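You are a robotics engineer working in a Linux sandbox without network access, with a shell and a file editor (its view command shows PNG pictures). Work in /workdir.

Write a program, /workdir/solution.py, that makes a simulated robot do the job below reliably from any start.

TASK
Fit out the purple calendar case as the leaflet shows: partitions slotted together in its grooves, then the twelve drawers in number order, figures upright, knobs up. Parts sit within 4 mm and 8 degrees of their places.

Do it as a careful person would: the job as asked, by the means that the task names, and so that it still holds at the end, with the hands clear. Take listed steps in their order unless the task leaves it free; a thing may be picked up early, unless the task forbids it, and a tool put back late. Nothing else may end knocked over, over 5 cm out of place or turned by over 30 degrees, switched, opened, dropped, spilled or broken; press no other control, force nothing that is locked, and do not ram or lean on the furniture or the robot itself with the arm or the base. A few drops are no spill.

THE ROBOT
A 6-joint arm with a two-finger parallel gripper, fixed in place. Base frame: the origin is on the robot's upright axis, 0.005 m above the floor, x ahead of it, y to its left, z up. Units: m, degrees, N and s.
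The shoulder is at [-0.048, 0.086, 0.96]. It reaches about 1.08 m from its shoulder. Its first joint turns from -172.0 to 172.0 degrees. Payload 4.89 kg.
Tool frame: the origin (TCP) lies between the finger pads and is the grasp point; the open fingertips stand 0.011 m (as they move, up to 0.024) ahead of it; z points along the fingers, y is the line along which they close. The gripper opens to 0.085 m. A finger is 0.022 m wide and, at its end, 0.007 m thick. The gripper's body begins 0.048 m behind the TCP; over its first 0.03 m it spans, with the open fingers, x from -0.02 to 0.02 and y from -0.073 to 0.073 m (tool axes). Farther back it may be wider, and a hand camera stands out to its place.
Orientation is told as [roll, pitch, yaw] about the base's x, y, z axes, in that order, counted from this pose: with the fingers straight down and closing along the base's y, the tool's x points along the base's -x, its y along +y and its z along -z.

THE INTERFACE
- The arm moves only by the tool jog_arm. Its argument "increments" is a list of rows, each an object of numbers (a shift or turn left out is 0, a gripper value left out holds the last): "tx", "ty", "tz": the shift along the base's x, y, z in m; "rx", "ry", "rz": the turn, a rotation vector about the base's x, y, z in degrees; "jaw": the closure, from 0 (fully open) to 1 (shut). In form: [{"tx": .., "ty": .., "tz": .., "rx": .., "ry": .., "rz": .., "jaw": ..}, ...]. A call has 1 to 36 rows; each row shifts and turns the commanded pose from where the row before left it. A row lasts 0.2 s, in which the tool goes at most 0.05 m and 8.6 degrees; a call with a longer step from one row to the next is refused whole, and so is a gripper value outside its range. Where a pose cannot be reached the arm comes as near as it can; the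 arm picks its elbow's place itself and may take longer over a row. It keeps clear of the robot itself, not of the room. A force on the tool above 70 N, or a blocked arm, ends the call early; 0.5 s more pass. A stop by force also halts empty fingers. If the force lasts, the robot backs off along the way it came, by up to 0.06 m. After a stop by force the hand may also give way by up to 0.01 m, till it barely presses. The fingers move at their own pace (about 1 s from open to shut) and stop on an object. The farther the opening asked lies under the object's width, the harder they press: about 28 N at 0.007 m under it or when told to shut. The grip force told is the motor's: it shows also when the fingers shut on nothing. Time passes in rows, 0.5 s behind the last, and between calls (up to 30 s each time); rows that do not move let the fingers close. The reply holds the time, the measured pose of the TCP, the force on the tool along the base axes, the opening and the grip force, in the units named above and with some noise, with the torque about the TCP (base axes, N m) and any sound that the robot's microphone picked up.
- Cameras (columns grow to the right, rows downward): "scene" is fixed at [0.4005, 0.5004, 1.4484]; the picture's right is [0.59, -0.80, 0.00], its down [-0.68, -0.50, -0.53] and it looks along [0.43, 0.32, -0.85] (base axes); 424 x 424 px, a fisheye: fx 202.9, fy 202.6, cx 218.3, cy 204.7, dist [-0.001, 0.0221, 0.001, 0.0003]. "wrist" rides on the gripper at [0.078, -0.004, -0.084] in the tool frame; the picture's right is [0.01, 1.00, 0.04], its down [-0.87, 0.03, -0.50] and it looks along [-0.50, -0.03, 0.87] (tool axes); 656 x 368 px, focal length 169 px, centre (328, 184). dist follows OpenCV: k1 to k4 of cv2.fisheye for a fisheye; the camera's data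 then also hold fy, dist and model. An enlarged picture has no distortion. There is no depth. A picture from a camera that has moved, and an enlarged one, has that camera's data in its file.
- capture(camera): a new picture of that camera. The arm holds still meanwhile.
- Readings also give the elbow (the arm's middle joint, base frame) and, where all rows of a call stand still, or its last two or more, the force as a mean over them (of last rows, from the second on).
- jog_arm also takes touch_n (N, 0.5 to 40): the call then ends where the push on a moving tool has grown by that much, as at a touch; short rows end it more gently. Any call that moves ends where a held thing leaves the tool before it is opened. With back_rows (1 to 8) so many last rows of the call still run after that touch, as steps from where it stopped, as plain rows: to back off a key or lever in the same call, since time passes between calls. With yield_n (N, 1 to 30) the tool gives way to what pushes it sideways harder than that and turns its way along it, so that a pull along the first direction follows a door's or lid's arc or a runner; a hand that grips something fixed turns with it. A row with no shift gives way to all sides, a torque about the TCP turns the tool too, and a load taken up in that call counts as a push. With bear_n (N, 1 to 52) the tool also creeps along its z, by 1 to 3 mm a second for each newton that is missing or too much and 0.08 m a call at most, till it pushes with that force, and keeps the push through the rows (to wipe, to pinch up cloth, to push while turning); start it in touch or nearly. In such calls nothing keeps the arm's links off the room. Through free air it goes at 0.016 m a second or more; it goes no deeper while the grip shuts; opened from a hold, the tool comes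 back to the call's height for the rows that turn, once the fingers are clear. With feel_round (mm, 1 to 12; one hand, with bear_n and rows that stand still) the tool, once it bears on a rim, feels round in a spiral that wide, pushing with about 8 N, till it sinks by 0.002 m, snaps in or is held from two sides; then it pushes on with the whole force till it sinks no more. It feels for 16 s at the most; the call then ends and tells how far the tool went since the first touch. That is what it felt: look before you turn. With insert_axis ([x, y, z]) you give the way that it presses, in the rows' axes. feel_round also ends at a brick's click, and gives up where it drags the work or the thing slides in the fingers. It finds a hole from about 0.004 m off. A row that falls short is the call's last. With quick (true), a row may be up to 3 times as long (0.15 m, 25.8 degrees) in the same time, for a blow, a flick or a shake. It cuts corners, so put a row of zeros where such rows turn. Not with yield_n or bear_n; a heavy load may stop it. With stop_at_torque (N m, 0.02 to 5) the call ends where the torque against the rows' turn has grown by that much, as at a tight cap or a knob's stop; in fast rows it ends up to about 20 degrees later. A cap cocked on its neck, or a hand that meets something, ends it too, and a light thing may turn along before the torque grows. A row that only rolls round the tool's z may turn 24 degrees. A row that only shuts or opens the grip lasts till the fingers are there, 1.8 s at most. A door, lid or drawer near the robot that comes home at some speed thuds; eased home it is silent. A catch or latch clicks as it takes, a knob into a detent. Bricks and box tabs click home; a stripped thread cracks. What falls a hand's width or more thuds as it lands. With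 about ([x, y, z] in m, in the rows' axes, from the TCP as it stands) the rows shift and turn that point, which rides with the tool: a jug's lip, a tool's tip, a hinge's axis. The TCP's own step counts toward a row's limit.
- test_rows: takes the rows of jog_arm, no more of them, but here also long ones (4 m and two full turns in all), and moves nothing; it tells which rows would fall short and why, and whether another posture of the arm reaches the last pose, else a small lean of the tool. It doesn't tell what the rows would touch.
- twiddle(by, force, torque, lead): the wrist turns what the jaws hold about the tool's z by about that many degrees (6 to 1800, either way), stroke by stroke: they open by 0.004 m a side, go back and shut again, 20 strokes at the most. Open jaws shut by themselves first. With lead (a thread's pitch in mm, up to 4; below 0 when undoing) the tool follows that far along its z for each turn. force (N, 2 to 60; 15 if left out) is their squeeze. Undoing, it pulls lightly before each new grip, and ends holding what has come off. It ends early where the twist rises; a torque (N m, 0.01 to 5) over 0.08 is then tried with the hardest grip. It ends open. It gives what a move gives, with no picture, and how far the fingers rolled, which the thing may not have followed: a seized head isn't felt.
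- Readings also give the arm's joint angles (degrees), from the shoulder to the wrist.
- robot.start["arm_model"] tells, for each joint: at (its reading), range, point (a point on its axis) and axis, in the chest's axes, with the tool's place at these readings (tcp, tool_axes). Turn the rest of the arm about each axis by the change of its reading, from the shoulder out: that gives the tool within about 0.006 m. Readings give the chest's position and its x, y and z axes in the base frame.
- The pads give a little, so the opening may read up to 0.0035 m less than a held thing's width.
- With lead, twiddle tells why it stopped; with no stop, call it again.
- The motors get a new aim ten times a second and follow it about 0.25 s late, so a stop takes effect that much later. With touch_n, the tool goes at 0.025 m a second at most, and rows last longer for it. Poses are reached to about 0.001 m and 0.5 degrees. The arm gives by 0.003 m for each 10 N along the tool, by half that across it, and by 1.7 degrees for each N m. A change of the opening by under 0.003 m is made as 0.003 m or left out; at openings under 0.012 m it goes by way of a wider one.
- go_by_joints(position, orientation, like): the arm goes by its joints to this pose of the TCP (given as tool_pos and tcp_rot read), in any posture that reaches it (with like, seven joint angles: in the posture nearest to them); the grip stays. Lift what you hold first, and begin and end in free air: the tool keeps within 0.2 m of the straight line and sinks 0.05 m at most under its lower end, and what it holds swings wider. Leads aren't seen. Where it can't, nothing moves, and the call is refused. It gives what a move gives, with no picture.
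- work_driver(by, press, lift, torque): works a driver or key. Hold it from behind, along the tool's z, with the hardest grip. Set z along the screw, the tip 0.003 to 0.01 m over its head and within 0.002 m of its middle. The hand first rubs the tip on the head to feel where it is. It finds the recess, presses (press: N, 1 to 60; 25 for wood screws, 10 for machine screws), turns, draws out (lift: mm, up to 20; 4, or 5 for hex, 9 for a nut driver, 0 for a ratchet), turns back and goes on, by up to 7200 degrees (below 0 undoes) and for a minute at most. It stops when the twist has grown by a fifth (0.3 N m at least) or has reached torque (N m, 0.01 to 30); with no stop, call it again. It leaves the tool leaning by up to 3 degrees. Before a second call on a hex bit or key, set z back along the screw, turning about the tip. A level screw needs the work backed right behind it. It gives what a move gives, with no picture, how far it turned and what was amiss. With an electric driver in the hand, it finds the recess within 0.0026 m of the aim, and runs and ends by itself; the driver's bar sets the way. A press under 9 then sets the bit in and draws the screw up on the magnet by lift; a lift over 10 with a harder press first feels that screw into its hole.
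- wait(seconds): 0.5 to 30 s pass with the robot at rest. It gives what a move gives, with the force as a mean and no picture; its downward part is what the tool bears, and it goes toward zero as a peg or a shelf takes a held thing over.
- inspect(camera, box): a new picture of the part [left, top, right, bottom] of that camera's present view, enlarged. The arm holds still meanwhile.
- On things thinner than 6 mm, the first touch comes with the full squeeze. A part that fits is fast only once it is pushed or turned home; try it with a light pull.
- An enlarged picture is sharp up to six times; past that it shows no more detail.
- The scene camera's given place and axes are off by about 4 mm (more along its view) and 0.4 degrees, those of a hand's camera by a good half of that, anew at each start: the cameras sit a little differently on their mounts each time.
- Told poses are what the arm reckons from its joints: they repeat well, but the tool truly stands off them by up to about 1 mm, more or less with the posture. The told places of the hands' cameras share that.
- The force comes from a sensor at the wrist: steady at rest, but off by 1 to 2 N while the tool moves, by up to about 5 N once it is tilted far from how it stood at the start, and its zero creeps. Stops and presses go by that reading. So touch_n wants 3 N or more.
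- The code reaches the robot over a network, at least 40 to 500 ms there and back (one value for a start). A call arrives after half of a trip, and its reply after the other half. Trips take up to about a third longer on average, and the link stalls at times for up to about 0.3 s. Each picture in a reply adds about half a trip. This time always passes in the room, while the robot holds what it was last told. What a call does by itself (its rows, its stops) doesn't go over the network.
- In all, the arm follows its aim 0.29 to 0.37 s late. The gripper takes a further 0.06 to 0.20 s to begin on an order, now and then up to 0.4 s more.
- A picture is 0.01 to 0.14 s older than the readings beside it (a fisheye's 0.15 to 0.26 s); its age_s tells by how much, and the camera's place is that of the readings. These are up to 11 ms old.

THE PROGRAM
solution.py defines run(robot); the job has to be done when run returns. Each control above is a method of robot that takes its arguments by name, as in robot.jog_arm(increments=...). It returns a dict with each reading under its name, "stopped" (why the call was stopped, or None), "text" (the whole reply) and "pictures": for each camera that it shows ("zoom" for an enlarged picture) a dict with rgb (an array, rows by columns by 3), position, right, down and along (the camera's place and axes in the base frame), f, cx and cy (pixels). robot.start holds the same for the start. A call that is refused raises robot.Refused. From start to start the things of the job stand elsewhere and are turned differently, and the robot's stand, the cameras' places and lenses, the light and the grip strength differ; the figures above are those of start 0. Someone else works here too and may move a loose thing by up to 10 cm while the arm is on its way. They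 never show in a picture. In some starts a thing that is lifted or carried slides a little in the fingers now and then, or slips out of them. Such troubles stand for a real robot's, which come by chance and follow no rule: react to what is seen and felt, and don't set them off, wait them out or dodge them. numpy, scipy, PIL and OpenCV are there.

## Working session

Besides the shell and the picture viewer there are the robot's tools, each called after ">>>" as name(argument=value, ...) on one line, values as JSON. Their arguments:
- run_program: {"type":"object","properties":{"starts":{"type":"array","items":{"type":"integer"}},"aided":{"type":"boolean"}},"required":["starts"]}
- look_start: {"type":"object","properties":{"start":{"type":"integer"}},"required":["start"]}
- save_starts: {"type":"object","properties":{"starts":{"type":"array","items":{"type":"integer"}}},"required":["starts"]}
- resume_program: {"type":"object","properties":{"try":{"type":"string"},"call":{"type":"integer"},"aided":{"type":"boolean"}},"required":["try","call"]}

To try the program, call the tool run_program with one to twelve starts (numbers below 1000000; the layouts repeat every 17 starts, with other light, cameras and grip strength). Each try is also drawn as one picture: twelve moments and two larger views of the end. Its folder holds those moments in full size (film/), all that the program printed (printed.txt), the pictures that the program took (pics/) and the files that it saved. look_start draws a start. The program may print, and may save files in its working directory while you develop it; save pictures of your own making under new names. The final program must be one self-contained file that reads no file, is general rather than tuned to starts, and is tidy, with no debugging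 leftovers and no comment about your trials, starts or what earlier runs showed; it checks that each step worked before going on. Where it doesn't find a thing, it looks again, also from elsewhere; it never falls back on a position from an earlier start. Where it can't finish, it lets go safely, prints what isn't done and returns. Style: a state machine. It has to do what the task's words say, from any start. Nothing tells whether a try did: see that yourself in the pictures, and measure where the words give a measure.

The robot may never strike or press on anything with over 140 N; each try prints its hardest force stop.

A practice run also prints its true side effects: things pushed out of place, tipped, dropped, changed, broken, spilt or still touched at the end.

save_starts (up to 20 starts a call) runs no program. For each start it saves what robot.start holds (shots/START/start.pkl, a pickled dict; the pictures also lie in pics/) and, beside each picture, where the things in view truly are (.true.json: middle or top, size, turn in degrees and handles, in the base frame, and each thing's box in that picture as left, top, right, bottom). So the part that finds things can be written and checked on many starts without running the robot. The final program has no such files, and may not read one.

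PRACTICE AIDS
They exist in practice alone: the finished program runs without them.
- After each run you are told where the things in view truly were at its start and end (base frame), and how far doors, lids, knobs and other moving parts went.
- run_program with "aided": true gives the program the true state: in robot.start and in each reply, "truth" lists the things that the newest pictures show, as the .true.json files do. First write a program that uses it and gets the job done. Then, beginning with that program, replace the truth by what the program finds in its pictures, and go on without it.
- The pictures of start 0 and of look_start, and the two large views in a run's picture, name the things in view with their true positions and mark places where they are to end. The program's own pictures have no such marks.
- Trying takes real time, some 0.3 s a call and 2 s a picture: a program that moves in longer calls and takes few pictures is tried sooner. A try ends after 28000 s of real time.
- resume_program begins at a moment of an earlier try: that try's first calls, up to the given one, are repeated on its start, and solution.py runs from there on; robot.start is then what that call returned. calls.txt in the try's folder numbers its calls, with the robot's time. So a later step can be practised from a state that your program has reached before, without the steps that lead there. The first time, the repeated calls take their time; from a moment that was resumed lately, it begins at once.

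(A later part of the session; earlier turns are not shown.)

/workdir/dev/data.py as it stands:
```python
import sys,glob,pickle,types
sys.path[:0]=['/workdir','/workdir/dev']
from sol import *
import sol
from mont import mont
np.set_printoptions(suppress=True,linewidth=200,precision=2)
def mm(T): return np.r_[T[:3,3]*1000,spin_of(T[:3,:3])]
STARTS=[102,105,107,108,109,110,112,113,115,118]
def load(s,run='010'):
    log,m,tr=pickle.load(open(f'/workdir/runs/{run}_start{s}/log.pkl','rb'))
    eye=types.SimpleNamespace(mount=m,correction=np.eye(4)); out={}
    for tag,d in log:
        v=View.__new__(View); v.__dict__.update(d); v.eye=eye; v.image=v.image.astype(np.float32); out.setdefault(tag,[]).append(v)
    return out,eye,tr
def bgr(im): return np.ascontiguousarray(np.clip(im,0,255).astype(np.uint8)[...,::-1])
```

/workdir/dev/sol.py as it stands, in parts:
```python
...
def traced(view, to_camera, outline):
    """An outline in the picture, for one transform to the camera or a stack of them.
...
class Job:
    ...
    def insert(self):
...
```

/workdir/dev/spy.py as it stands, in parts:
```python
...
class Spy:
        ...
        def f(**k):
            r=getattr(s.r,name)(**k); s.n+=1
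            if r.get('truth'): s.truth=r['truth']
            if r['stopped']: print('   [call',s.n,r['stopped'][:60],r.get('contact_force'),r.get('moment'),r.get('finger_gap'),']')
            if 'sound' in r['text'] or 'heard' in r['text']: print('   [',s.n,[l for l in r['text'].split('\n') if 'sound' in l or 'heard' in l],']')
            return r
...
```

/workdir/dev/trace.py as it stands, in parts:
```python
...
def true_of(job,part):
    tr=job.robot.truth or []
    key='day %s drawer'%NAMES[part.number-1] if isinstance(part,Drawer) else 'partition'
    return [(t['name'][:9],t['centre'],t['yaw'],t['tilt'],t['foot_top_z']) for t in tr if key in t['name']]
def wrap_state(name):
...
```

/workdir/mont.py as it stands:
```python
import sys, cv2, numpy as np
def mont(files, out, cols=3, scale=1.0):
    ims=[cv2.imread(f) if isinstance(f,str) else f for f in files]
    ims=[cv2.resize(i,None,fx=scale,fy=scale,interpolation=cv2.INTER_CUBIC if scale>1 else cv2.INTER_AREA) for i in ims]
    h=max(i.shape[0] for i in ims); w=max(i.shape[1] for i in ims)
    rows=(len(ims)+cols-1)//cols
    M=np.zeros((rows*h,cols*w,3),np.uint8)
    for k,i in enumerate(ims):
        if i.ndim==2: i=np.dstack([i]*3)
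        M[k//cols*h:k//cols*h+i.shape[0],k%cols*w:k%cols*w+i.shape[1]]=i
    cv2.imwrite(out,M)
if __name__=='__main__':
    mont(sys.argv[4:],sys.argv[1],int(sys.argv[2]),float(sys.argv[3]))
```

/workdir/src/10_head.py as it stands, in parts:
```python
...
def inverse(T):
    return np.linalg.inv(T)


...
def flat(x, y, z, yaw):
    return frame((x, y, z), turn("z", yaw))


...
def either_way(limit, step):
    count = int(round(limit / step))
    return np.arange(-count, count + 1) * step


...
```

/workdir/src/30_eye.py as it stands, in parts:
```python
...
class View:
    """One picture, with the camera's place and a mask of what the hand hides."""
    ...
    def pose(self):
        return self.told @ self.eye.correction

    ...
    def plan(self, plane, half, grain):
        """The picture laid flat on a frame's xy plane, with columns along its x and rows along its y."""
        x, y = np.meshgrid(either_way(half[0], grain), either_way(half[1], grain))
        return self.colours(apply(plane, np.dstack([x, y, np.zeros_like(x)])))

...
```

```bash
cd /workdir && cut -c1-160 runs/012_start112/printed.txt | tr -s ' ' | grep -v -e '^release' -e '^take' -e '^approach' -e '^carry' | sed -n '22,88p'
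```

```text
 case True [-0.13 0.06 0.01]
 refit True 0.8 [ 0.16 0.05 0.3 -0. 0. 0.02]
insert 83 86 (array([-0.19, 0.23, -0.12, -0.1 , -0.1 , -0.01]), [-0.3, 0.6, 3.0])
 case True [-0.01 0.28 0.06]
 [call 93 stopped in row 7: the force on the tool changed by as much a [-0.1, -0.3, 1.0] [0.03, -0.01, 0.02] 0.0 ]
 press -0.9 [-0.1, -0.3, 1.0]
 [call 96 stopped in row 7: the force on the tool changed by as much a [-0.2, -0.2, 1.0] [0.02, -0.02, 0.03] 0.0 ]
 press -1.1 [-0.2, -0.2, 1.0]
check 88 96 [-0. 0. -0.87 0. 0. 0. ]
choose 96 96 ('a short partition', False)
 refit False 0.88 [ 0.22 0.01 0.02 -0. -0. -0.06]
 case True [ 0.36 -0.07 -0.01]
 refit True 0.29 [-1.73 -0.02 0.44 -0. 0. -0.02]
insert 110 117 (array([ 0.48, 0.49, -0.95, 0.4 , 0. , 0.27]), [-0.5, -0.2, 0.1])
 case True [ 0.24 -0.12 0.15]
 [call 124 stopped in row 6: the force on the tool changed by as much a [-0.2, -0.2, 1.1] [0.05, -0.04, 0.02] 0.0 ]
 press -0.9 [-0.2, -0.2, 1.1]
 [call 127 stopped in row 7: the force on the tool changed by as much a [-0.1, 0.0, 0.8] [0.01, -0.02, 0.04] 0.0 ]
 press -1.2 [-0.1, 0.0, 0.8]
check 119 127 [ 0. 0. -0.87 0. 0. -0. ]
choose 127 127 ('a short partition', False)
 refit False 0.89 [-0.62 0.54 0.02 -0. -0. -0.04]
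 case True [0.03 0.17 0.01]
 refit True 0.76 [-2.8 0.04 -0.76 0. -0. -0.25]
 [call 140 stopped in row 5: the force on the tool changed by as much a [-0.2, 0.2, 0.1] [-0.04, 0.0, 0.02] 0.0027 ]
insert 137 140 (array([-0.16, 0.2 , 39.74, 0.2 , -0.1 , -0.42]), [-0.2, 0.2, 0.1])
INSERT: a short partition caught on an edge
!! recover 140 a short partition 0.0027 [694.5 276. 842.5]
recover 140 140 
 case True [-0.06 -0.11 -0.01]
 refit True 0.69 [-3. -0.03 -0.83 0. -0. -0.05]
 [call 151 stopped in row 5: the force on the tool changed by as much a [-0.7, -0.1, -0.3] [0.02, -0.1, 0.03] 0.0027 ]
insert 144 151 (array([ 0.39, 0.33, 38.54, -0. , 0.3 , 0.04]), [-0.7, -0.1, -0.3])
INSERT: a short partition caught on an edge
!! recover 151 a short partition 0.0027 [697.7 277.9 842.1]
recover 151 151 
 case True [0.06 0.13 0.01]
 refit True 0.69 [ 0.41 -0.03 -0.63 0. -0. -0.04]
 [call 158 stopped in row 5: the force on the tool changed by as much a [-0.2, -0.2, 0.1] [0.02, -0.02, 0.01] 0.0027 ]
insert 155 158 (array([-1.78, -1.23, 36.89, -0. , 0.1 , -0.01]), [-0.2, -0.2, 0.1])
INSERT: a short partition caught on an edge
!! recover 158 a short partition 0.0027 [696. 275.3 841.1]
recover 158 158 
 case True [ 0.05 -0.15 0.01]
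 refit True 0.67 [ 1.76 -0.01 -0.53 0. -0. -0.04]
 [call 169 stopped in row 5: the force on the tool changed by as much a [-0.1, -0.1, -0.4] [0.02, -0.01, 0.0] 0.0027 ]
insert 162 169 (array([ 1.02, -0.57, 36.07, -0. , 0.1 , -0.06]), [-0.1, -0.1, -0.4])
INSERT: a short partition caught on an edge
!! recover 169 a short partition 0.0027 [696.7 276.5 840.8]
recover 169 169 
 case True [0.06 0.04 0. ]
 refit True 0.63 [ 4.08 -0.06 -0.42 0. -0. -0.05]
 [call 176 stopped in row 7: the force on the tool changed by as much a [-0.2, 0.6, -0.8] [-0.09, -0.01, -0.01] 0.0027 ]
 [call 177 stopped in row 9: the force on the tool changed by as much a [0.1, 0.0, -0.4] [-0.03, 0.07, 0.01] 0.0027 ]
insert 173 177 (array([-0.17, 1.21, 13.64, 0.1 , -0.1 , 0.29]), [0.1, 0.0, -0.4])
 case True [ 1.54 -1.2 0.32]
 [call 184 stopped in row 8: the force on the tool changed by as much a [-0.3, 0.2, 1.5] [-0.01, -0.05, 0.03] 0.0 ]
 press -1.1 [-0.3, 0.2, 1.5]
 [call 187 stopped in row 7: the force on the tool changed by as much a [-0.6, 0.1, 1.1] [0.01, -0.1, 0.02] 0.0 ]
 press -1.0 [-0.6, 0.1, 1.1]
check 179 187 [ 0. -0. -0.97 0. 0. 0. ]
choose 187 187 ('a short partition', False)
 refit False 0.77 [ 0.02 0.31 0. -0. 0. -0.11]
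 case True [-0.19 0.19 -0.01]
 refit True 0.66 [-0.85 -0.11 -0.65 0. -0. 0.06]
insert 197 200 (array([ 0.15, 0.23, -0.67, 0.3 , 0.3 , -0.12]), [-0.4, -0.2, 1.7])
 case True [ 0.41 -0.57 -0.11]
```

```bash
cd /workdir && cat >> dev/data.py <<'E'
import json,os
class Run:
    def __init__(s,pat):
        s.d=glob.glob('/workdir/runs/'+pat)[0]; s.st=pickle.load(open(s.d+'/state.pkl','rb')); s.u=s.st['unit']; s.case=s.st['case']
        s.eye=types.SimpleNamespace(mount=s.st['mount'],correction=s.st['correction'],arm=types.SimpleNamespace(gap=0))
        s.files=sorted(glob.glob(s.d+'/pics/*_zoom.png'),key=lambda f:int(os.path.basename(f).split('_')[0])); s.looks=s.st['looks']; s.calls=[l[0] for l in s.looks]
    def view(s,call):
        i=s.calls.index(call); f=s.files[i]; j=json.load(open(f[:-3]+'json')); j['rgb']=cv2.imread(f)[...,::-1]; s.eye.arm.gap=s.looks[i][1]; return View(s.eye,j)
    def between(s,a,b): return [s.view(c) for c in s.calls if a<c<=b]
def draw(v,*items,mask=True):
    im=bgr(v.image)
    if mask: cv2.drawContours(im,cv2.findContours(1-v.open,cv2.RETR_LIST,cv2.CHAIN_APPROX_SIMPLE)[0],-1,(0,255,0),1)
    for (o,P),c in zip(items,[(0,0,255),(255,255,0),(0,255,255),(255,0,255)]*9):
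        at,_,_,sh=traced(v,inverse(v.pose)@P,o)
        for p in at[sh]: cv2.circle(im,tuple(np.round(p*4).astype(int).tolist()),5,c,-1,cv2.LINE_AA,2)
    return im
E
cat > /tmp/v.py <<'E'
import sys; sys.path.insert(0,'/workdir/dev')
from data import *
ims=[]
for r,calls in (('012*113',(46,52,53)),('012*105',(94,101,102)),('012*112',(130,136,137))):
    R=Run(r); print(len(R.files),len(R.calls))
    ims+=[draw(R.view(min(R.calls,key=lambda k:abs(k-c)))) for c in calls]
mont(ims,'/tmp/b.png',3,.8)
E
python3 /tmp/v.py; cut -c1-200 runs/012_start112/printed.txt | tr -s ' ' | grep -v -e '^release' -e '^take' -e '^approach' -e '^carry' | sed -n '94,128p'
```

```text
67 67
65 65
73 73
choose 210 210 ('drawer 1', False)
 refit False 0.9 [-0.5 0.1 -0.42 0.01 0.04 0.08]
 case True [-0.02 0.06 -0.04]
 refit True 0.95 [ 0.13 0.11 0. -0.03 -0.04 0.14]
 [call 231 stopped in row 13: the force on the tool changed by as much [-0.4, 0.0, 0.7] [-0.01, -0.07, 0.05] 0.0119 ]
insert 224 231 (array([ 0.43, -0.48, -0.57, 0.25, -0.23, 0.17]), [-0.4, 0.0, 0.7])
 case True [ 0.06 -0.1 -0. ]
check 233 235 [ 0.67 -0.26 0.01 -0.01 -0.04 0.58]
choose 235 235 ('drawer 2', False)
 refit False 0.98 [ 0.06 -0.71 -0.46 -0.08 0.01 -0.34]
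 case True [-0.14 -0.11 0. ]
 refit True 0.78 [-0.28 0.82 -0.07 -1.64 -0.59 0.51]
insert 249 252 (array([-0.06, 0.27, -0.88, 0.07, 0.19, -0.14]), [-0.1, -0.8, 2.1])
 case True [ 0.09 -0.09 0.02]
check 254 256 [-0.01 0.36 -0.21 0.05 -0. -1. ]
choose 256 256 ('drawer 3', False)
 refit False 0.99 [ 0.27 -0.68 -0.31 -0.09 0.01 -0.68]
 case True [-0. 0.28 0.01]
 refit True 0.88 [-0.59 1.28 0.45 -2.47 -0.49 0.63]
insert 266 271 (array([-0.57, -0.47, 0.61, -0.26, -0.11, 0.08]), [-0.2, -0.6, 2.7])
 case True [-0.2 -0.34 0. ]
check 273 275 [-0.33 0.12 -0.16 0.06 0. -0.62]
CHECK: drawer 3 isn't seen in its cell
!! recover 275 drawer 3 0.0305 [625.6 268.4 862.1]
recover 275 275 
search 275 277 ('!!', array([637.04, 276.72, 791.4 , 0. , 0. , 118.2 ]), [('day three', [0.638, 0.275, 0.781], 118.0, 0, [0.753, 0.809])])
choose 277 277 ('drawer 3', False)
APPROACH: the hand can't get at drawer 3
!! recover 277 drawer 3 0.0305 [686.3 274.2 992.1]
recover 277 277 
search 277 279 ('!!', array([639.27, 273.16, 791.44, 0. , 0. , 118.43]), [('day three', [0.638, 0.275, 0.781], 118.0, 0, [0.753, 0.809])])
choose 279 279 ('drawer 3', False)
APPROACH: the hand can't get at drawer 3
!! recover 279 drawer 3 0.0305 [685.3 276.4 992.3]
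recover 279 279 
```

View /tmp/b.png

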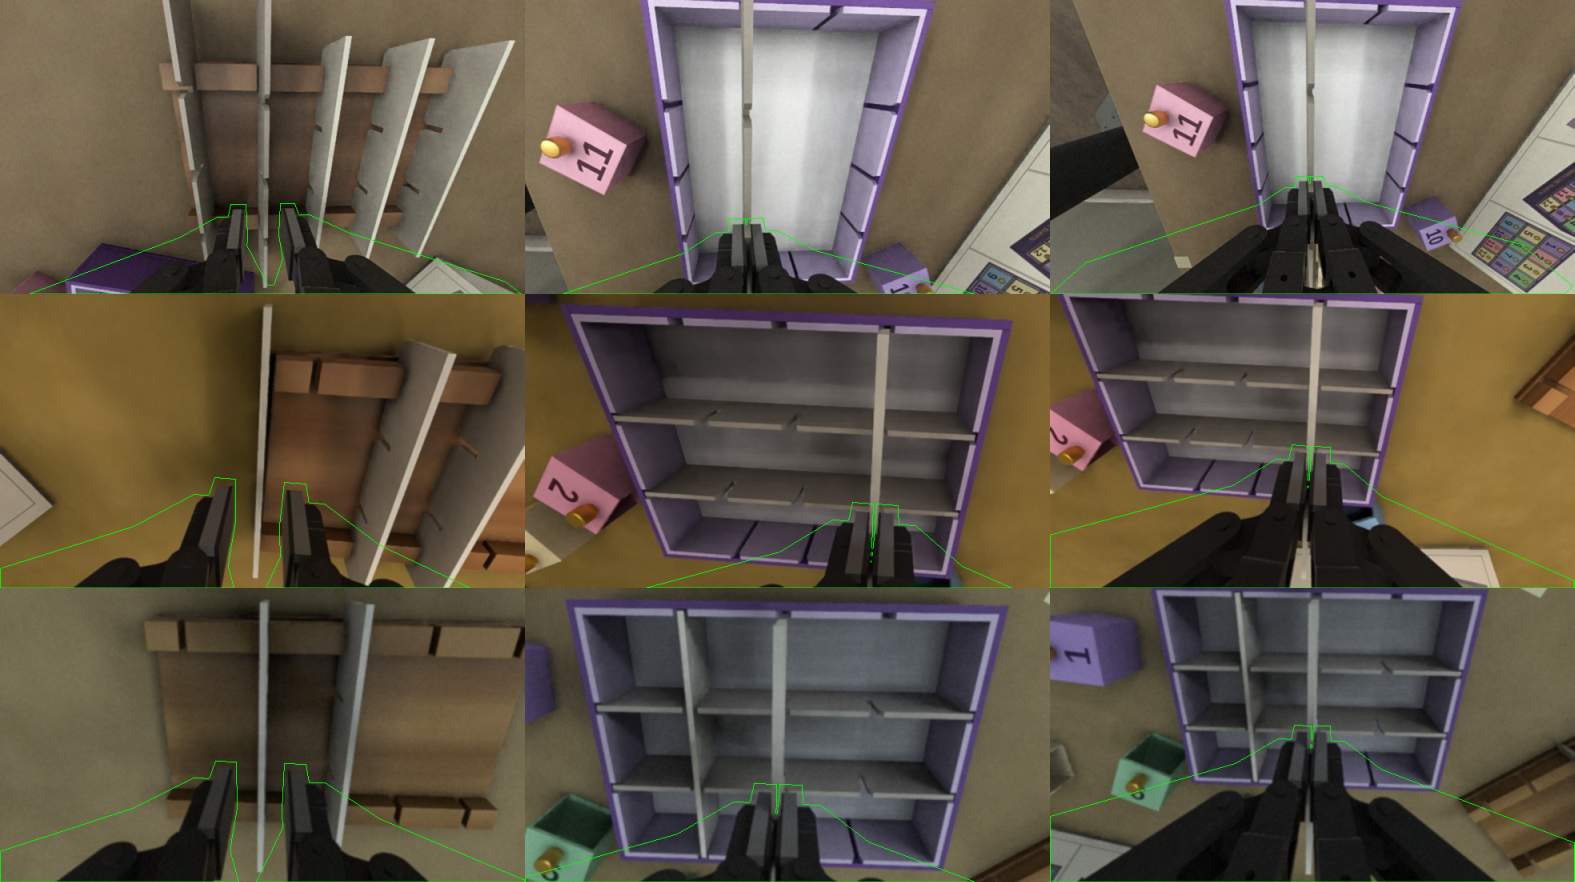

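```bash
cd /workdir && grep -c stopped runs/010*/printed.txt | tr '\n' ' '; cat > /tmp/v.py <<'E'
import sys; sys.path.insert(0,'/workdir/dev')
from data import *
ims=[]
for s in STARTS:
    V,eye,tr=load(s); z=tr[0]['foot_top_z'][0]
    acc=0;w=1e-9
    x,y=np.meshgrid(either_way(.65,.004)+.65,either_way(.75,.004)+.1)
    for v in V['survey']:
        c,sh=v.plan(flat(.65,.1,z,0),(.65,.75),.004); k=(sh/(np.hypot(x-v.pose[0,3],y-v.pose[1,3])+.1)**12)[...,None]; acc=acc+c*k; w=w+k
    im=acc/w; im=bgr(im*130/np.percentile(im,85))
    for yy in (-.6,-.4,-.2,0): cv2.line(im,(0,int((yy+.65)/.004)),(400,int((yy+.65)/.004)),(0,255,0),1)
    im=im[::-1].copy(); cv2.putText(im,str(s),(5,15),0,.5,(0,255,255)); ims.append(im)
mont(ims,'/tmp/b.png',5,.9)
E
python3 /tmp/v.py; python3 -c "
import pickle,numpy as np
m=pickle.load(open('shots/0/start.pkl','rb'))['arm_model']; print(m)"
```

```text
runs/010_start102/printed.txt:1 runs/010_start105/printed.txt:0 runs/010_start107/printed.txt:1 runs/010_start108/printed.txt:0 runs/010_start109/printed.txt:0 runs/010_start110/printed.txt:0 runs/010_start112/printed.txt:0 runs/010_start113/printed.txt:1 runs/010_start115/printed.txt:2 runs/010_start118/printed.txt:1 {'at': [51.34, 12.67, 0.0, 99.06, 111.71, 89.97, 51.26], 'range': [[-170.0, 170.0], [-95.0, 112.0], [0.0, 0.0], [2.0, 164.0], [-66.0, 273.0], [-170.0, 170.0], [-175.0, 175.0]], 'point': [[0.06, 0.0, 0.0], [-0.0478, 0.0862, 0.0], [-0.0478, 0.0862, 0.0], [0.1128, 0.0772, 0.4146], [0.3402, 0.3615, 0.2695], [0.2411, 0.4409, 0.2695], [0.3035, 0.519, 0.1695]], 'axis': [[0.0, 0.0, 1.0], [-0.7809, 0.6246, 0.0], [0.0, 0.0, 0.0], [-0.7809, 0.6246, 0.0], [0.7809, -0.6246, 0.0], [-0.6246, -0.7809, 0.0004], [-0.0007, 0.0001, -1.0]], 'slides': [False, False, False, False, False, False, False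], 'tcp': [0.3034, 0.519, 0.0275], 'tool_axes': [[-1.0, -0.0015, 0.0007], [-0.0015, 1.0, 0.0001], [-0.0007, 0.0001, -1.0]]}
```

View /tmp/b.png

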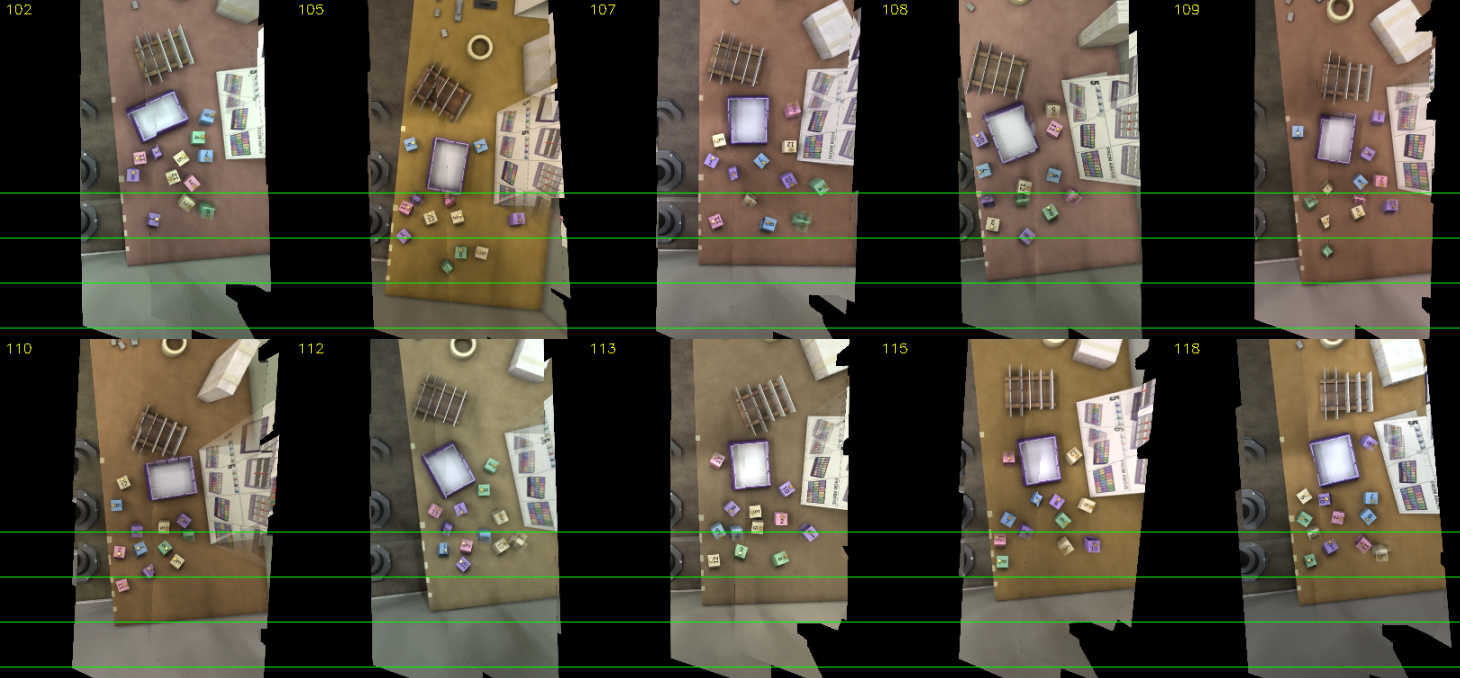

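```bash
cd /workdir && ls src dev runs && wc -l src/*
```

```text
dev:
__pycache__
base.py
cal15.pkl
cal2.pkl
cal6.pkl
data.py
exp1.py
exp2.py
exp3.py
faces.pkl
meas.py
meas2.py
odd.py
sol.py
spy.py
t_drawers.py
t_parts.py
t_plan.py
trace.py

runs:
002_start0
003_start2
005_start2
006_start2
007_start15
007_start2
007_start6
008_start2
009_start1
009_start10
009_start12
009_start16
009_start3
009_start4
009_start5
009_start7
010_start102
010_start105
010_start107
010_start108
010_start109
010_start110
010_start112
010_start113
010_start115
010_start118
011_start102
011_start107
011_start112
011_start113
012_start105
012_start112
012_start113

src:
10_head.py
20_arm.py
30_eye.py
40_fit.py
50_find.py
60_parts.py
70_table.py
80_job.py
  144 src/10_head.py
  106 src/20_arm.py
  134 src/30_eye.py
  160 src/40_fit.py
  174 src/50_find.py
   77 src/60_parts.py
  113 src/70_table.py
  354 src/80_job.py
 1262 total
```

```bash
cd /workdir && cat src/10_head.py src/20_arm.py src/30_eye.py
```

```text
"""Fits out the calendar case: two long partitions, three short ones, then drawers 1 to 12."""
from collections import Counter, namedtuple
from enum import Enum
from functools import cache
from itertools import combinations, product

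import cv2
import numpy as np
from scipy.spatial.transform import Rotation

# The kit's proportions, in units of a fiftieth of the cell pitch. The unit's length is measured.
UNITS = np.arange(0.88, 1.19, 0.025) / 1000
PITCH = 50.0
CASE_HALF = np.array([105.3, 80.3])
CASE_WALL = 3.75
CASE_LINER = 3.05
CASE_HEIGHT = 47.0
LABEL_AT = 24.5
DEPTH = 42.7
BOARD = 3.0
LONG, SHORT = 201.8, 151.7
DRAWER = 44.75
KNOB_AT, KNOB_RADIUS, KNOB_HEIGHT = 12.0, 6.0, 14.2
FIGURE_AT, DIGIT_PITCH = -7.4, 13.6
STAND_BASE = 5.8

# The digits 0 to 9 as pen strokes; each point is a column and a row, in hexadecimal.
STROKES = ("4f 7e 8a 85 71 40 11 05 0a 1e 4f", "1c 4f 5f 50 10 80", "0c 2f 6f 8d 8a 13 00 80",
           "0c 2f 6f 8d 8a 68 38 68 86 82 60 20 03", "60 6f 05 04 94", "7f 1f 18 3a 6a 87 83 60 20 03",
           "7d 6f 3f 1d 09 05 11 30 60 83 87 69 39 06", "0f 8f 59 33 30",
           "38 0a 0d 2f 6f 8d 8a 58 38 06 02 20 60 82 86 58", "12 20 50 72 86 8a 7e 5f 2f 0c 08 26 56 89")

# The hand, in metres.
FULL_GAP = 0.085
TIP = 0.024
DOWN = np.diag([-1.0, 1.0, -1.0])
UP = np.array([0.0, 0.0, 1.0])
AWKWARD = 28


# ---------------------------------------------------------------- frames

def frame(position=(0, 0, 0), axes=None):
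    T = np.eye(4)
    T[:3, 3] = position
    if axes is not None:
        T[:3, :3] = axes
    return T


def turn(axes, degrees):
    return Rotation.from_euler(axes, degrees, degrees=True).as_matrix()


def spin(vector):
    """Rotation matrix of a rotation vector in degrees."""
    return cv2.Rodrigues(np.radians(np.asarray(vector, float)))[0]


def spin_of(axes):
    return Rotation.from_matrix(axes).as_rotvec(degrees=True)


def swing(a, b):
    """The shortest rotation vector that turns direction a into direction b."""
    pivot = np.cross(a, b)
    return unit_vector(pivot) * np.degrees(np.arctan2(np.linalg.norm(pivot), a @ b))


def nudge(x):
    return frame(x[:3], spin(x[3:6]))


def enlarged(share):
    return np.diag([1 + share] * 3 + [1])


def inverse(T):
    return np.linalg.inv(T)


def apply(T, points):
    return np.asarray(points, float) @ T[:3, :3].T + T[:3, 3]


def raised(T, height):
    return frame(UP * height) @ T


def at_height(T, z):
    return raised(T, z - T[2, 3])


def heading(T):
    return np.degrees(np.arctan2(T[1, 0], T[0, 0]))


def lean(T):
    """Angle between a frame's z and the vertical."""
    return np.degrees(np.arccos(np.clip(T[2, 2], -1, 1)))


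def flat(x, y, z, yaw):
    return frame((x, y, z), turn("z", yaw))


def wrap(degrees, period=360.0):
    return (degrees + period / 2) % period - period / 2


def unit_vector(v):
    return v / (np.linalg.norm(v, axis=-1, keepdims=True) + 1e-12)


def distance(A, B):
    return np.linalg.norm(A[:3, 3] - B[:3, 3])


def angle(A, B):
    return np.linalg.norm(spin_of(A[:3, :3] @ B[:3, :3].T))


def either_way(limit, step):
    count = int(round(limit / step))
    return np.arange(-count, count + 1) * step


def hand_axes(yaw, tilt=(0.0, 0.0)):
    """The tool's axes: fingers down, tilted by a level rotation vector, then turned by yaw."""
    return turn("z", yaw) @ spin([tilt[0], tilt[1], 0]) @ DOWN


def yaw_and_tilt(axes):
    tilt = swing(-UP, axes[:, 2])
    yaw = heading(spin(-tilt) @ axes @ DOWN)
    return yaw, (tilt @ turn("z", yaw))[:2]


def box_corners(low, high):
    return np.array(list(product(*zip(low, high))), float)


class Trouble(Exception):
    """A step didn't work out."""
# ---------------------------------------------------------------- the arm

# The length that the arm has to spare, whether it is folded too tightly, its first and last joints'
# angles, and the height of the forearm's end.
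Posture = namedtuple("Posture", "spare cramped first last forearm")


class Arm:
    """Moves the tool to poses, and knows which poses can be reached."""

    def __init__(self, robot):
        self.robot = robot
        self.reading = robot.start
        self.aim = self.pose
        model = robot.start["arm_model"]
        point, across = np.array(model["point"]), np.array(model["axis"][1])

        def in_plane(v):
            return np.linalg.norm(v - across * (v @ across))

        self.pivot = point[0] + robot.start["chest position"]
        self.span = in_plane(point[3] - point[1]) + in_plane(point[4] - point[3])
        self.side_step = (point[5] - point[0]) @ across
        self.wrist_link = abs((point[6] - point[5]) @ model["axis"][5])
        self.hand_link = abs((model["tcp"] - point[5]) @ model["axis"][6])

    @property
    def pose(self):
        return frame(self.reading["tool_pos"], turn("xyz", self.reading["tcp_rot"]) @ DOWN)

    @property
    def gap(self):
        return self.reading["finger_gap"]

    def inward(self, point):
        return unit_vector((self.pivot - point) * (1, 1, 0))

    def posture(self, T):
        wrist = T[:3, 3] - self.hand_link * T[:3, 2] - self.pivot
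        radius = max(np.hypot(wrist[0], wrist[1]), 0.2)
        first = np.arctan2(wrist[1], wrist[0]) - np.arcsin(self.side_step / radius)
        across = np.array([-np.sin(first), np.cos(first), 0])
        link = np.cross(across, T[:3, 2])
        forearm = wrist + self.wrist_link * unit_vector(link) - self.side_step * across
        last = np.arctan2(np.cross(link, T[:3, 0]) @ T[:3, 2], link @ T[:3, 0])
        cramped = radius < 0.3 or np.linalg.norm(forearm) < 0.22 or np.linalg.norm(link) < 0.35
        return Posture(self.span - np.linalg.norm(forearm), cramped, np.degrees(first), np.degrees(last),
                       forearm[2] + self.pivot[2])

    def reaches(self, *poses, spare=0.006):
        return all(p.spare >= spare and not p.cramped and abs(p.last) < 166 for p in map(self.posture, poses))

    def way(self, start, goal, step=0.04):
        """Poses from start to goal, eased at both ends, kept in reach, turning as the last joint allows."""
        ends = []
        for T in (start, goal):
            yaw, tilt = yaw_and_tilt(T[:3, :3])
            posture = self.posture(T)
            ends.append(np.r_[T[:3, 3], posture.first - posture.last + wrap(yaw - posture.first + posture.last), tilt])
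        change = ends[1] - ends[0]
        steps = max(np.linalg.norm(change[:3]) / step, (abs(change[3]) + np.linalg.norm(change[4:])) / 8.0)
        pace = np.ones(1) if steps < 0.4 else np.r_[0.35, 0.7, np.ones(max(0, int(steps - 1.1))), 0.7, 0.35]
        values = ends[0] + np.outer(np.cumsum(pace) / pace.sum(), change)
        poses = [frame(v[:3], hand_axes(v[3], v[4:])) for v in values]
        return [frame(self.inward(T[:3, 3]) * max(0.0, 0.003 - self.posture(T).spare)) @ T for T in poses]

    def jog(self, rows, **options):
        self.reading = self.robot.jog_arm(increments=rows, **options)
        return self.reading["stopped"]

    def follow(self, goals, step, **options):
        """Goes through the goals in turn. Returns why it stopped short, or None."""
        poses, rows = [self.aim], []
        for goal in goals:
            poses += self.way(poses[-1], goal, step)
        for a, b in zip(poses, poses[1:] + poses[-1:]):
            pieces = 1 + int(distance(a, b) / 0.048)
            values = np.r_[b[:3, 3] - a[:3, 3], spin_of(b[:3, :3] @ a[:3, :3].T)] / pieces
            rows += [dict(zip(("tx", "ty", "tz", "rx", "ry", "rz"), values.tolist()))] * pieces
        for first in range(0, len(rows), 36):
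            stopped = self.jog(rows[first:first + 36], **options)
            if stopped:
                self.aim = self.pose
                return stopped
        self.aim = poses[-1]
        return None

    def move(self, *goals, step=0.04):
        stopped = self.follow(goals, step)
        if stopped:
            raise Trouble(stopped)

    def probe(self, goal, force=4, step=0.005):
        """Moves slowly toward the goal. Returns whether something stopped it."""
        return bool(self.follow([goal], step, touch_n=force))

    def settle(self, goal):
        """Takes up the joints' play at the goal, till the pose that is read agrees with it."""
        for _ in range(4):
            error = goal[:3, 3] - self.pose[:3, 3]
            if np.linalg.norm(error[:2]) < 0.0004 and abs(error[2]) < 0.001:
                break
            self.move(frame(0.7 * error) @ self.aim)

    def set_gap(self, gap):
        self.jog([{"jaw": float(np.clip(1 - gap / FULL_GAP, 0, 1))}])
# ---------------------------------------------------------------- the hand camera

def camera_frame(picture):
    axes = np.column_stack([picture["right"], picture["down"], picture["along"]])
    return frame(picture["position"], Rotation.from_matrix(axes).as_matrix())


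def tip_length(gap):
    """How far the fingertips stand ahead of the TCP; the fingers swing on links."""
    return TIP - 0.013 * (max(gap - 0.01, 0) / 0.075) ** 2


def hand_hulls(gap):
    """Convex pieces of the gripper, as corner points in the tool frame."""
    tip, inner = tip_length(gap), gap / 2 - 0.0008
    hulls = [box_corners((-0.03, -0.05, -0.075), (0.03, 0.05, -0.05))]
    pad = box_corners((-0.012, inner, tip - 0.04), (0.012, inner + 0.009, tip + 0.0008))
    joint = box_corners((-0.019, inner, tip - 0.052), (0.019, inner + 0.026, tip - 0.039))
    back = box_corners((-0.009, inner, tip - 0.04), (0.009, inner + 0.016, tip - 0.008))
    knuckle = box_corners((-0.021, 0.0, -0.06), (0.021, 0.075, -0.045))
    for side in (1, -1):
        hulls += [piece * (1, side, 1) for piece in (pad, np.vstack([back, joint]), np.vstack([joint, knuckle]))]
    return hulls


@cache
def hand_points(gap):
    """Points all over the hand, with its camera and the wrist, in the tool frame."""
    ring = [(0.042 * np.cos(a), 0.042 * np.sin(a), z) for a in np.arange(8) * np.pi / 4 for z in (-0.075, -0.2)]
    hulls = hand_hulls(gap) + [np.array(ring), box_corners((0.04, -0.02, -0.115), (0.103, 0.014, -0.074)),
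                               box_corners((-0.07, -0.016, -0.11), (-0.04, 0.016, -0.074))]
    points = [np.linspace(a, b, 5) for hull in hulls for a, b in combinations(hull, 2)]
    return np.unique(np.round(np.vstack(points), 4), axis=0)


class View:
    """One picture, with the camera's place and a mask of what the hand hides."""

    def __init__(self, eye, picture):
        self.eye = eye
        self.told = camera_frame(picture)
        self.f = picture["f"]
        self.centre = np.array([picture["cx"], picture["cy"]]) - 0.5
        self.image = cv2.GaussianBlur(picture["rgb"].astype(np.float32), (0, 0), 0.7)
        self.open = np.ones(self.image.shape[:2], np.uint8)
        for hull in hand_hulls(eye.arm.gap):
            self.hide(apply(self.tool, hull))

    @property
    def pose(self):
        return self.told @ self.eye.correction

    @property
    def tool(self):
        return self.told @ inverse(self.eye.mount)

    def pixels(self, in_camera):
        return in_camera[..., :2] / np.maximum(in_camera[..., 2:], 0.005) * self.f + self.centre

    def project(self, points):
        return self.pixels(apply(inverse(self.pose), points))

    def hide(self, corners):
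        cv2.fillConvexPoly(self.open, cv2.convexHull(np.round(self.project(corners)).astype(np.int32)), 0)

    def shows(self, pixels):
        return sample(self.open, pixels, cv2.INTER_NEAREST) > 0

    def colours(self, points):
        """The colours at points of the room, and whether the picture shows each."""
        pixels = self.project(points)
        return sample(self.image, pixels), self.shows(pixels)

    def plan(self, plane, half, grain):
        """The picture laid flat on a frame's xy plane, with columns along its x and rows along its y."""
        x, y = np.meshgrid(either_way(half[0], grain), either_way(half[1], grain))
        return self.colours(apply(plane, np.dstack([x, y, np.zeros_like(x)])))

    def middle(self, z):
        """The point at this height that the middle of the picture shows."""
        ray = self.pose[:3, :3] @ np.r_[np.array(self.open.shape[::-1]) / 2 - self.centre, self.f]
        return self.pose[:3, 3] + ray * (z - self.pose[2, 3]) / ray[2]


def sample(image, pixels, how=cv2.INTER_LINEAR):
    """The image's values at an array of (column, row) places; zero outside it."""
    count = pixels.size // 2
    grid = np.zeros((count // 1024 + 1, 1024, 2), np.float32)
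    grid.reshape(-1, 2)[:count] = np.clip(pixels.reshape(-1, 2), -9, 9999)
    values = cv2.remap(image, grid, None, how)
    return values.reshape(-1, *image.shape[2:])[:count].reshape(pixels.shape[:-1] + image.shape[2:])


class Eye:
    """The hand camera. Its told place on the hand is put right by `correction`."""

    def __init__(self, robot, arm):
        self.robot, self.arm = robot, arm
        picture = robot.start["pictures"]["wrist"]
        self.f = picture["f"]
        self.centre = np.array([picture["cx"], picture["cy"]])
        self.size = np.array(picture["rgb"].shape[1::-1], float)
        self.mount = inverse(arm.pose) @ camera_frame(picture)
        self.mounts = [self.mount]
        self.correction = np.eye(4)

    def look(self, points=None, margin=6):
        """A picture enlarged to hold these points of the room, or the whole view."""
        low, high = np.zeros(2), self.size
        if points is not None:
            seen = apply(inverse(self.arm.pose @ self.mount @ self.correction), points)
            pixels = seen[:, :2] / np.maximum(seen[:, 2:], 0.01) * self.f + self.centre
            low, high = np.clip([pixels.min(0) - margin, pixels.max(0) + margin], 0, self.size)
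            half = self.size / 2 * np.clip(((high - low) / self.size).max(), 1 / 6, 1)
            middle = np.clip((low + high) / 2, half, self.size - half)
            low, high = middle - half, middle + half
        box = np.round(np.r_[low, high]).astype(int).tolist()
        picture = self.robot.inspect(camera="wrist", box=box)["pictures"]["zoom"]
        self.mounts.append(inverse(self.arm.pose) @ camera_frame(picture))
        mean = np.median(self.mounts, axis=0)
        self.mount = frame(mean[:3, 3], Rotation.from_matrix(mean[:3, :3]).as_matrix())
        return View(self, picture)

    def facing(self, point, offset, yaw=0.0):
        """The tool pose that looks at the point from that offset, or from as near to there as the arm gets."""
        point = np.asarray(point, float)
        ray = hand_axes(yaw) @ self.mount[:3, :3] @ unit_vector(np.array([0, -0.25, 1]))
        for retreat in np.r_[0:0.4:0.015, -0.015:-0.2:-0.015]:
            place = point + offset + self.arm.inward(point) * retreat
            axes = spin(swing(ray, point - place)) @ hand_axes(yaw)
            pose = frame(place - axes @ self.mount[:3, 3], axes)
            if self.arm.reaches(pose, spare=0.012):
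                return pose
        raise Trouble("there is no pose to look from")
```

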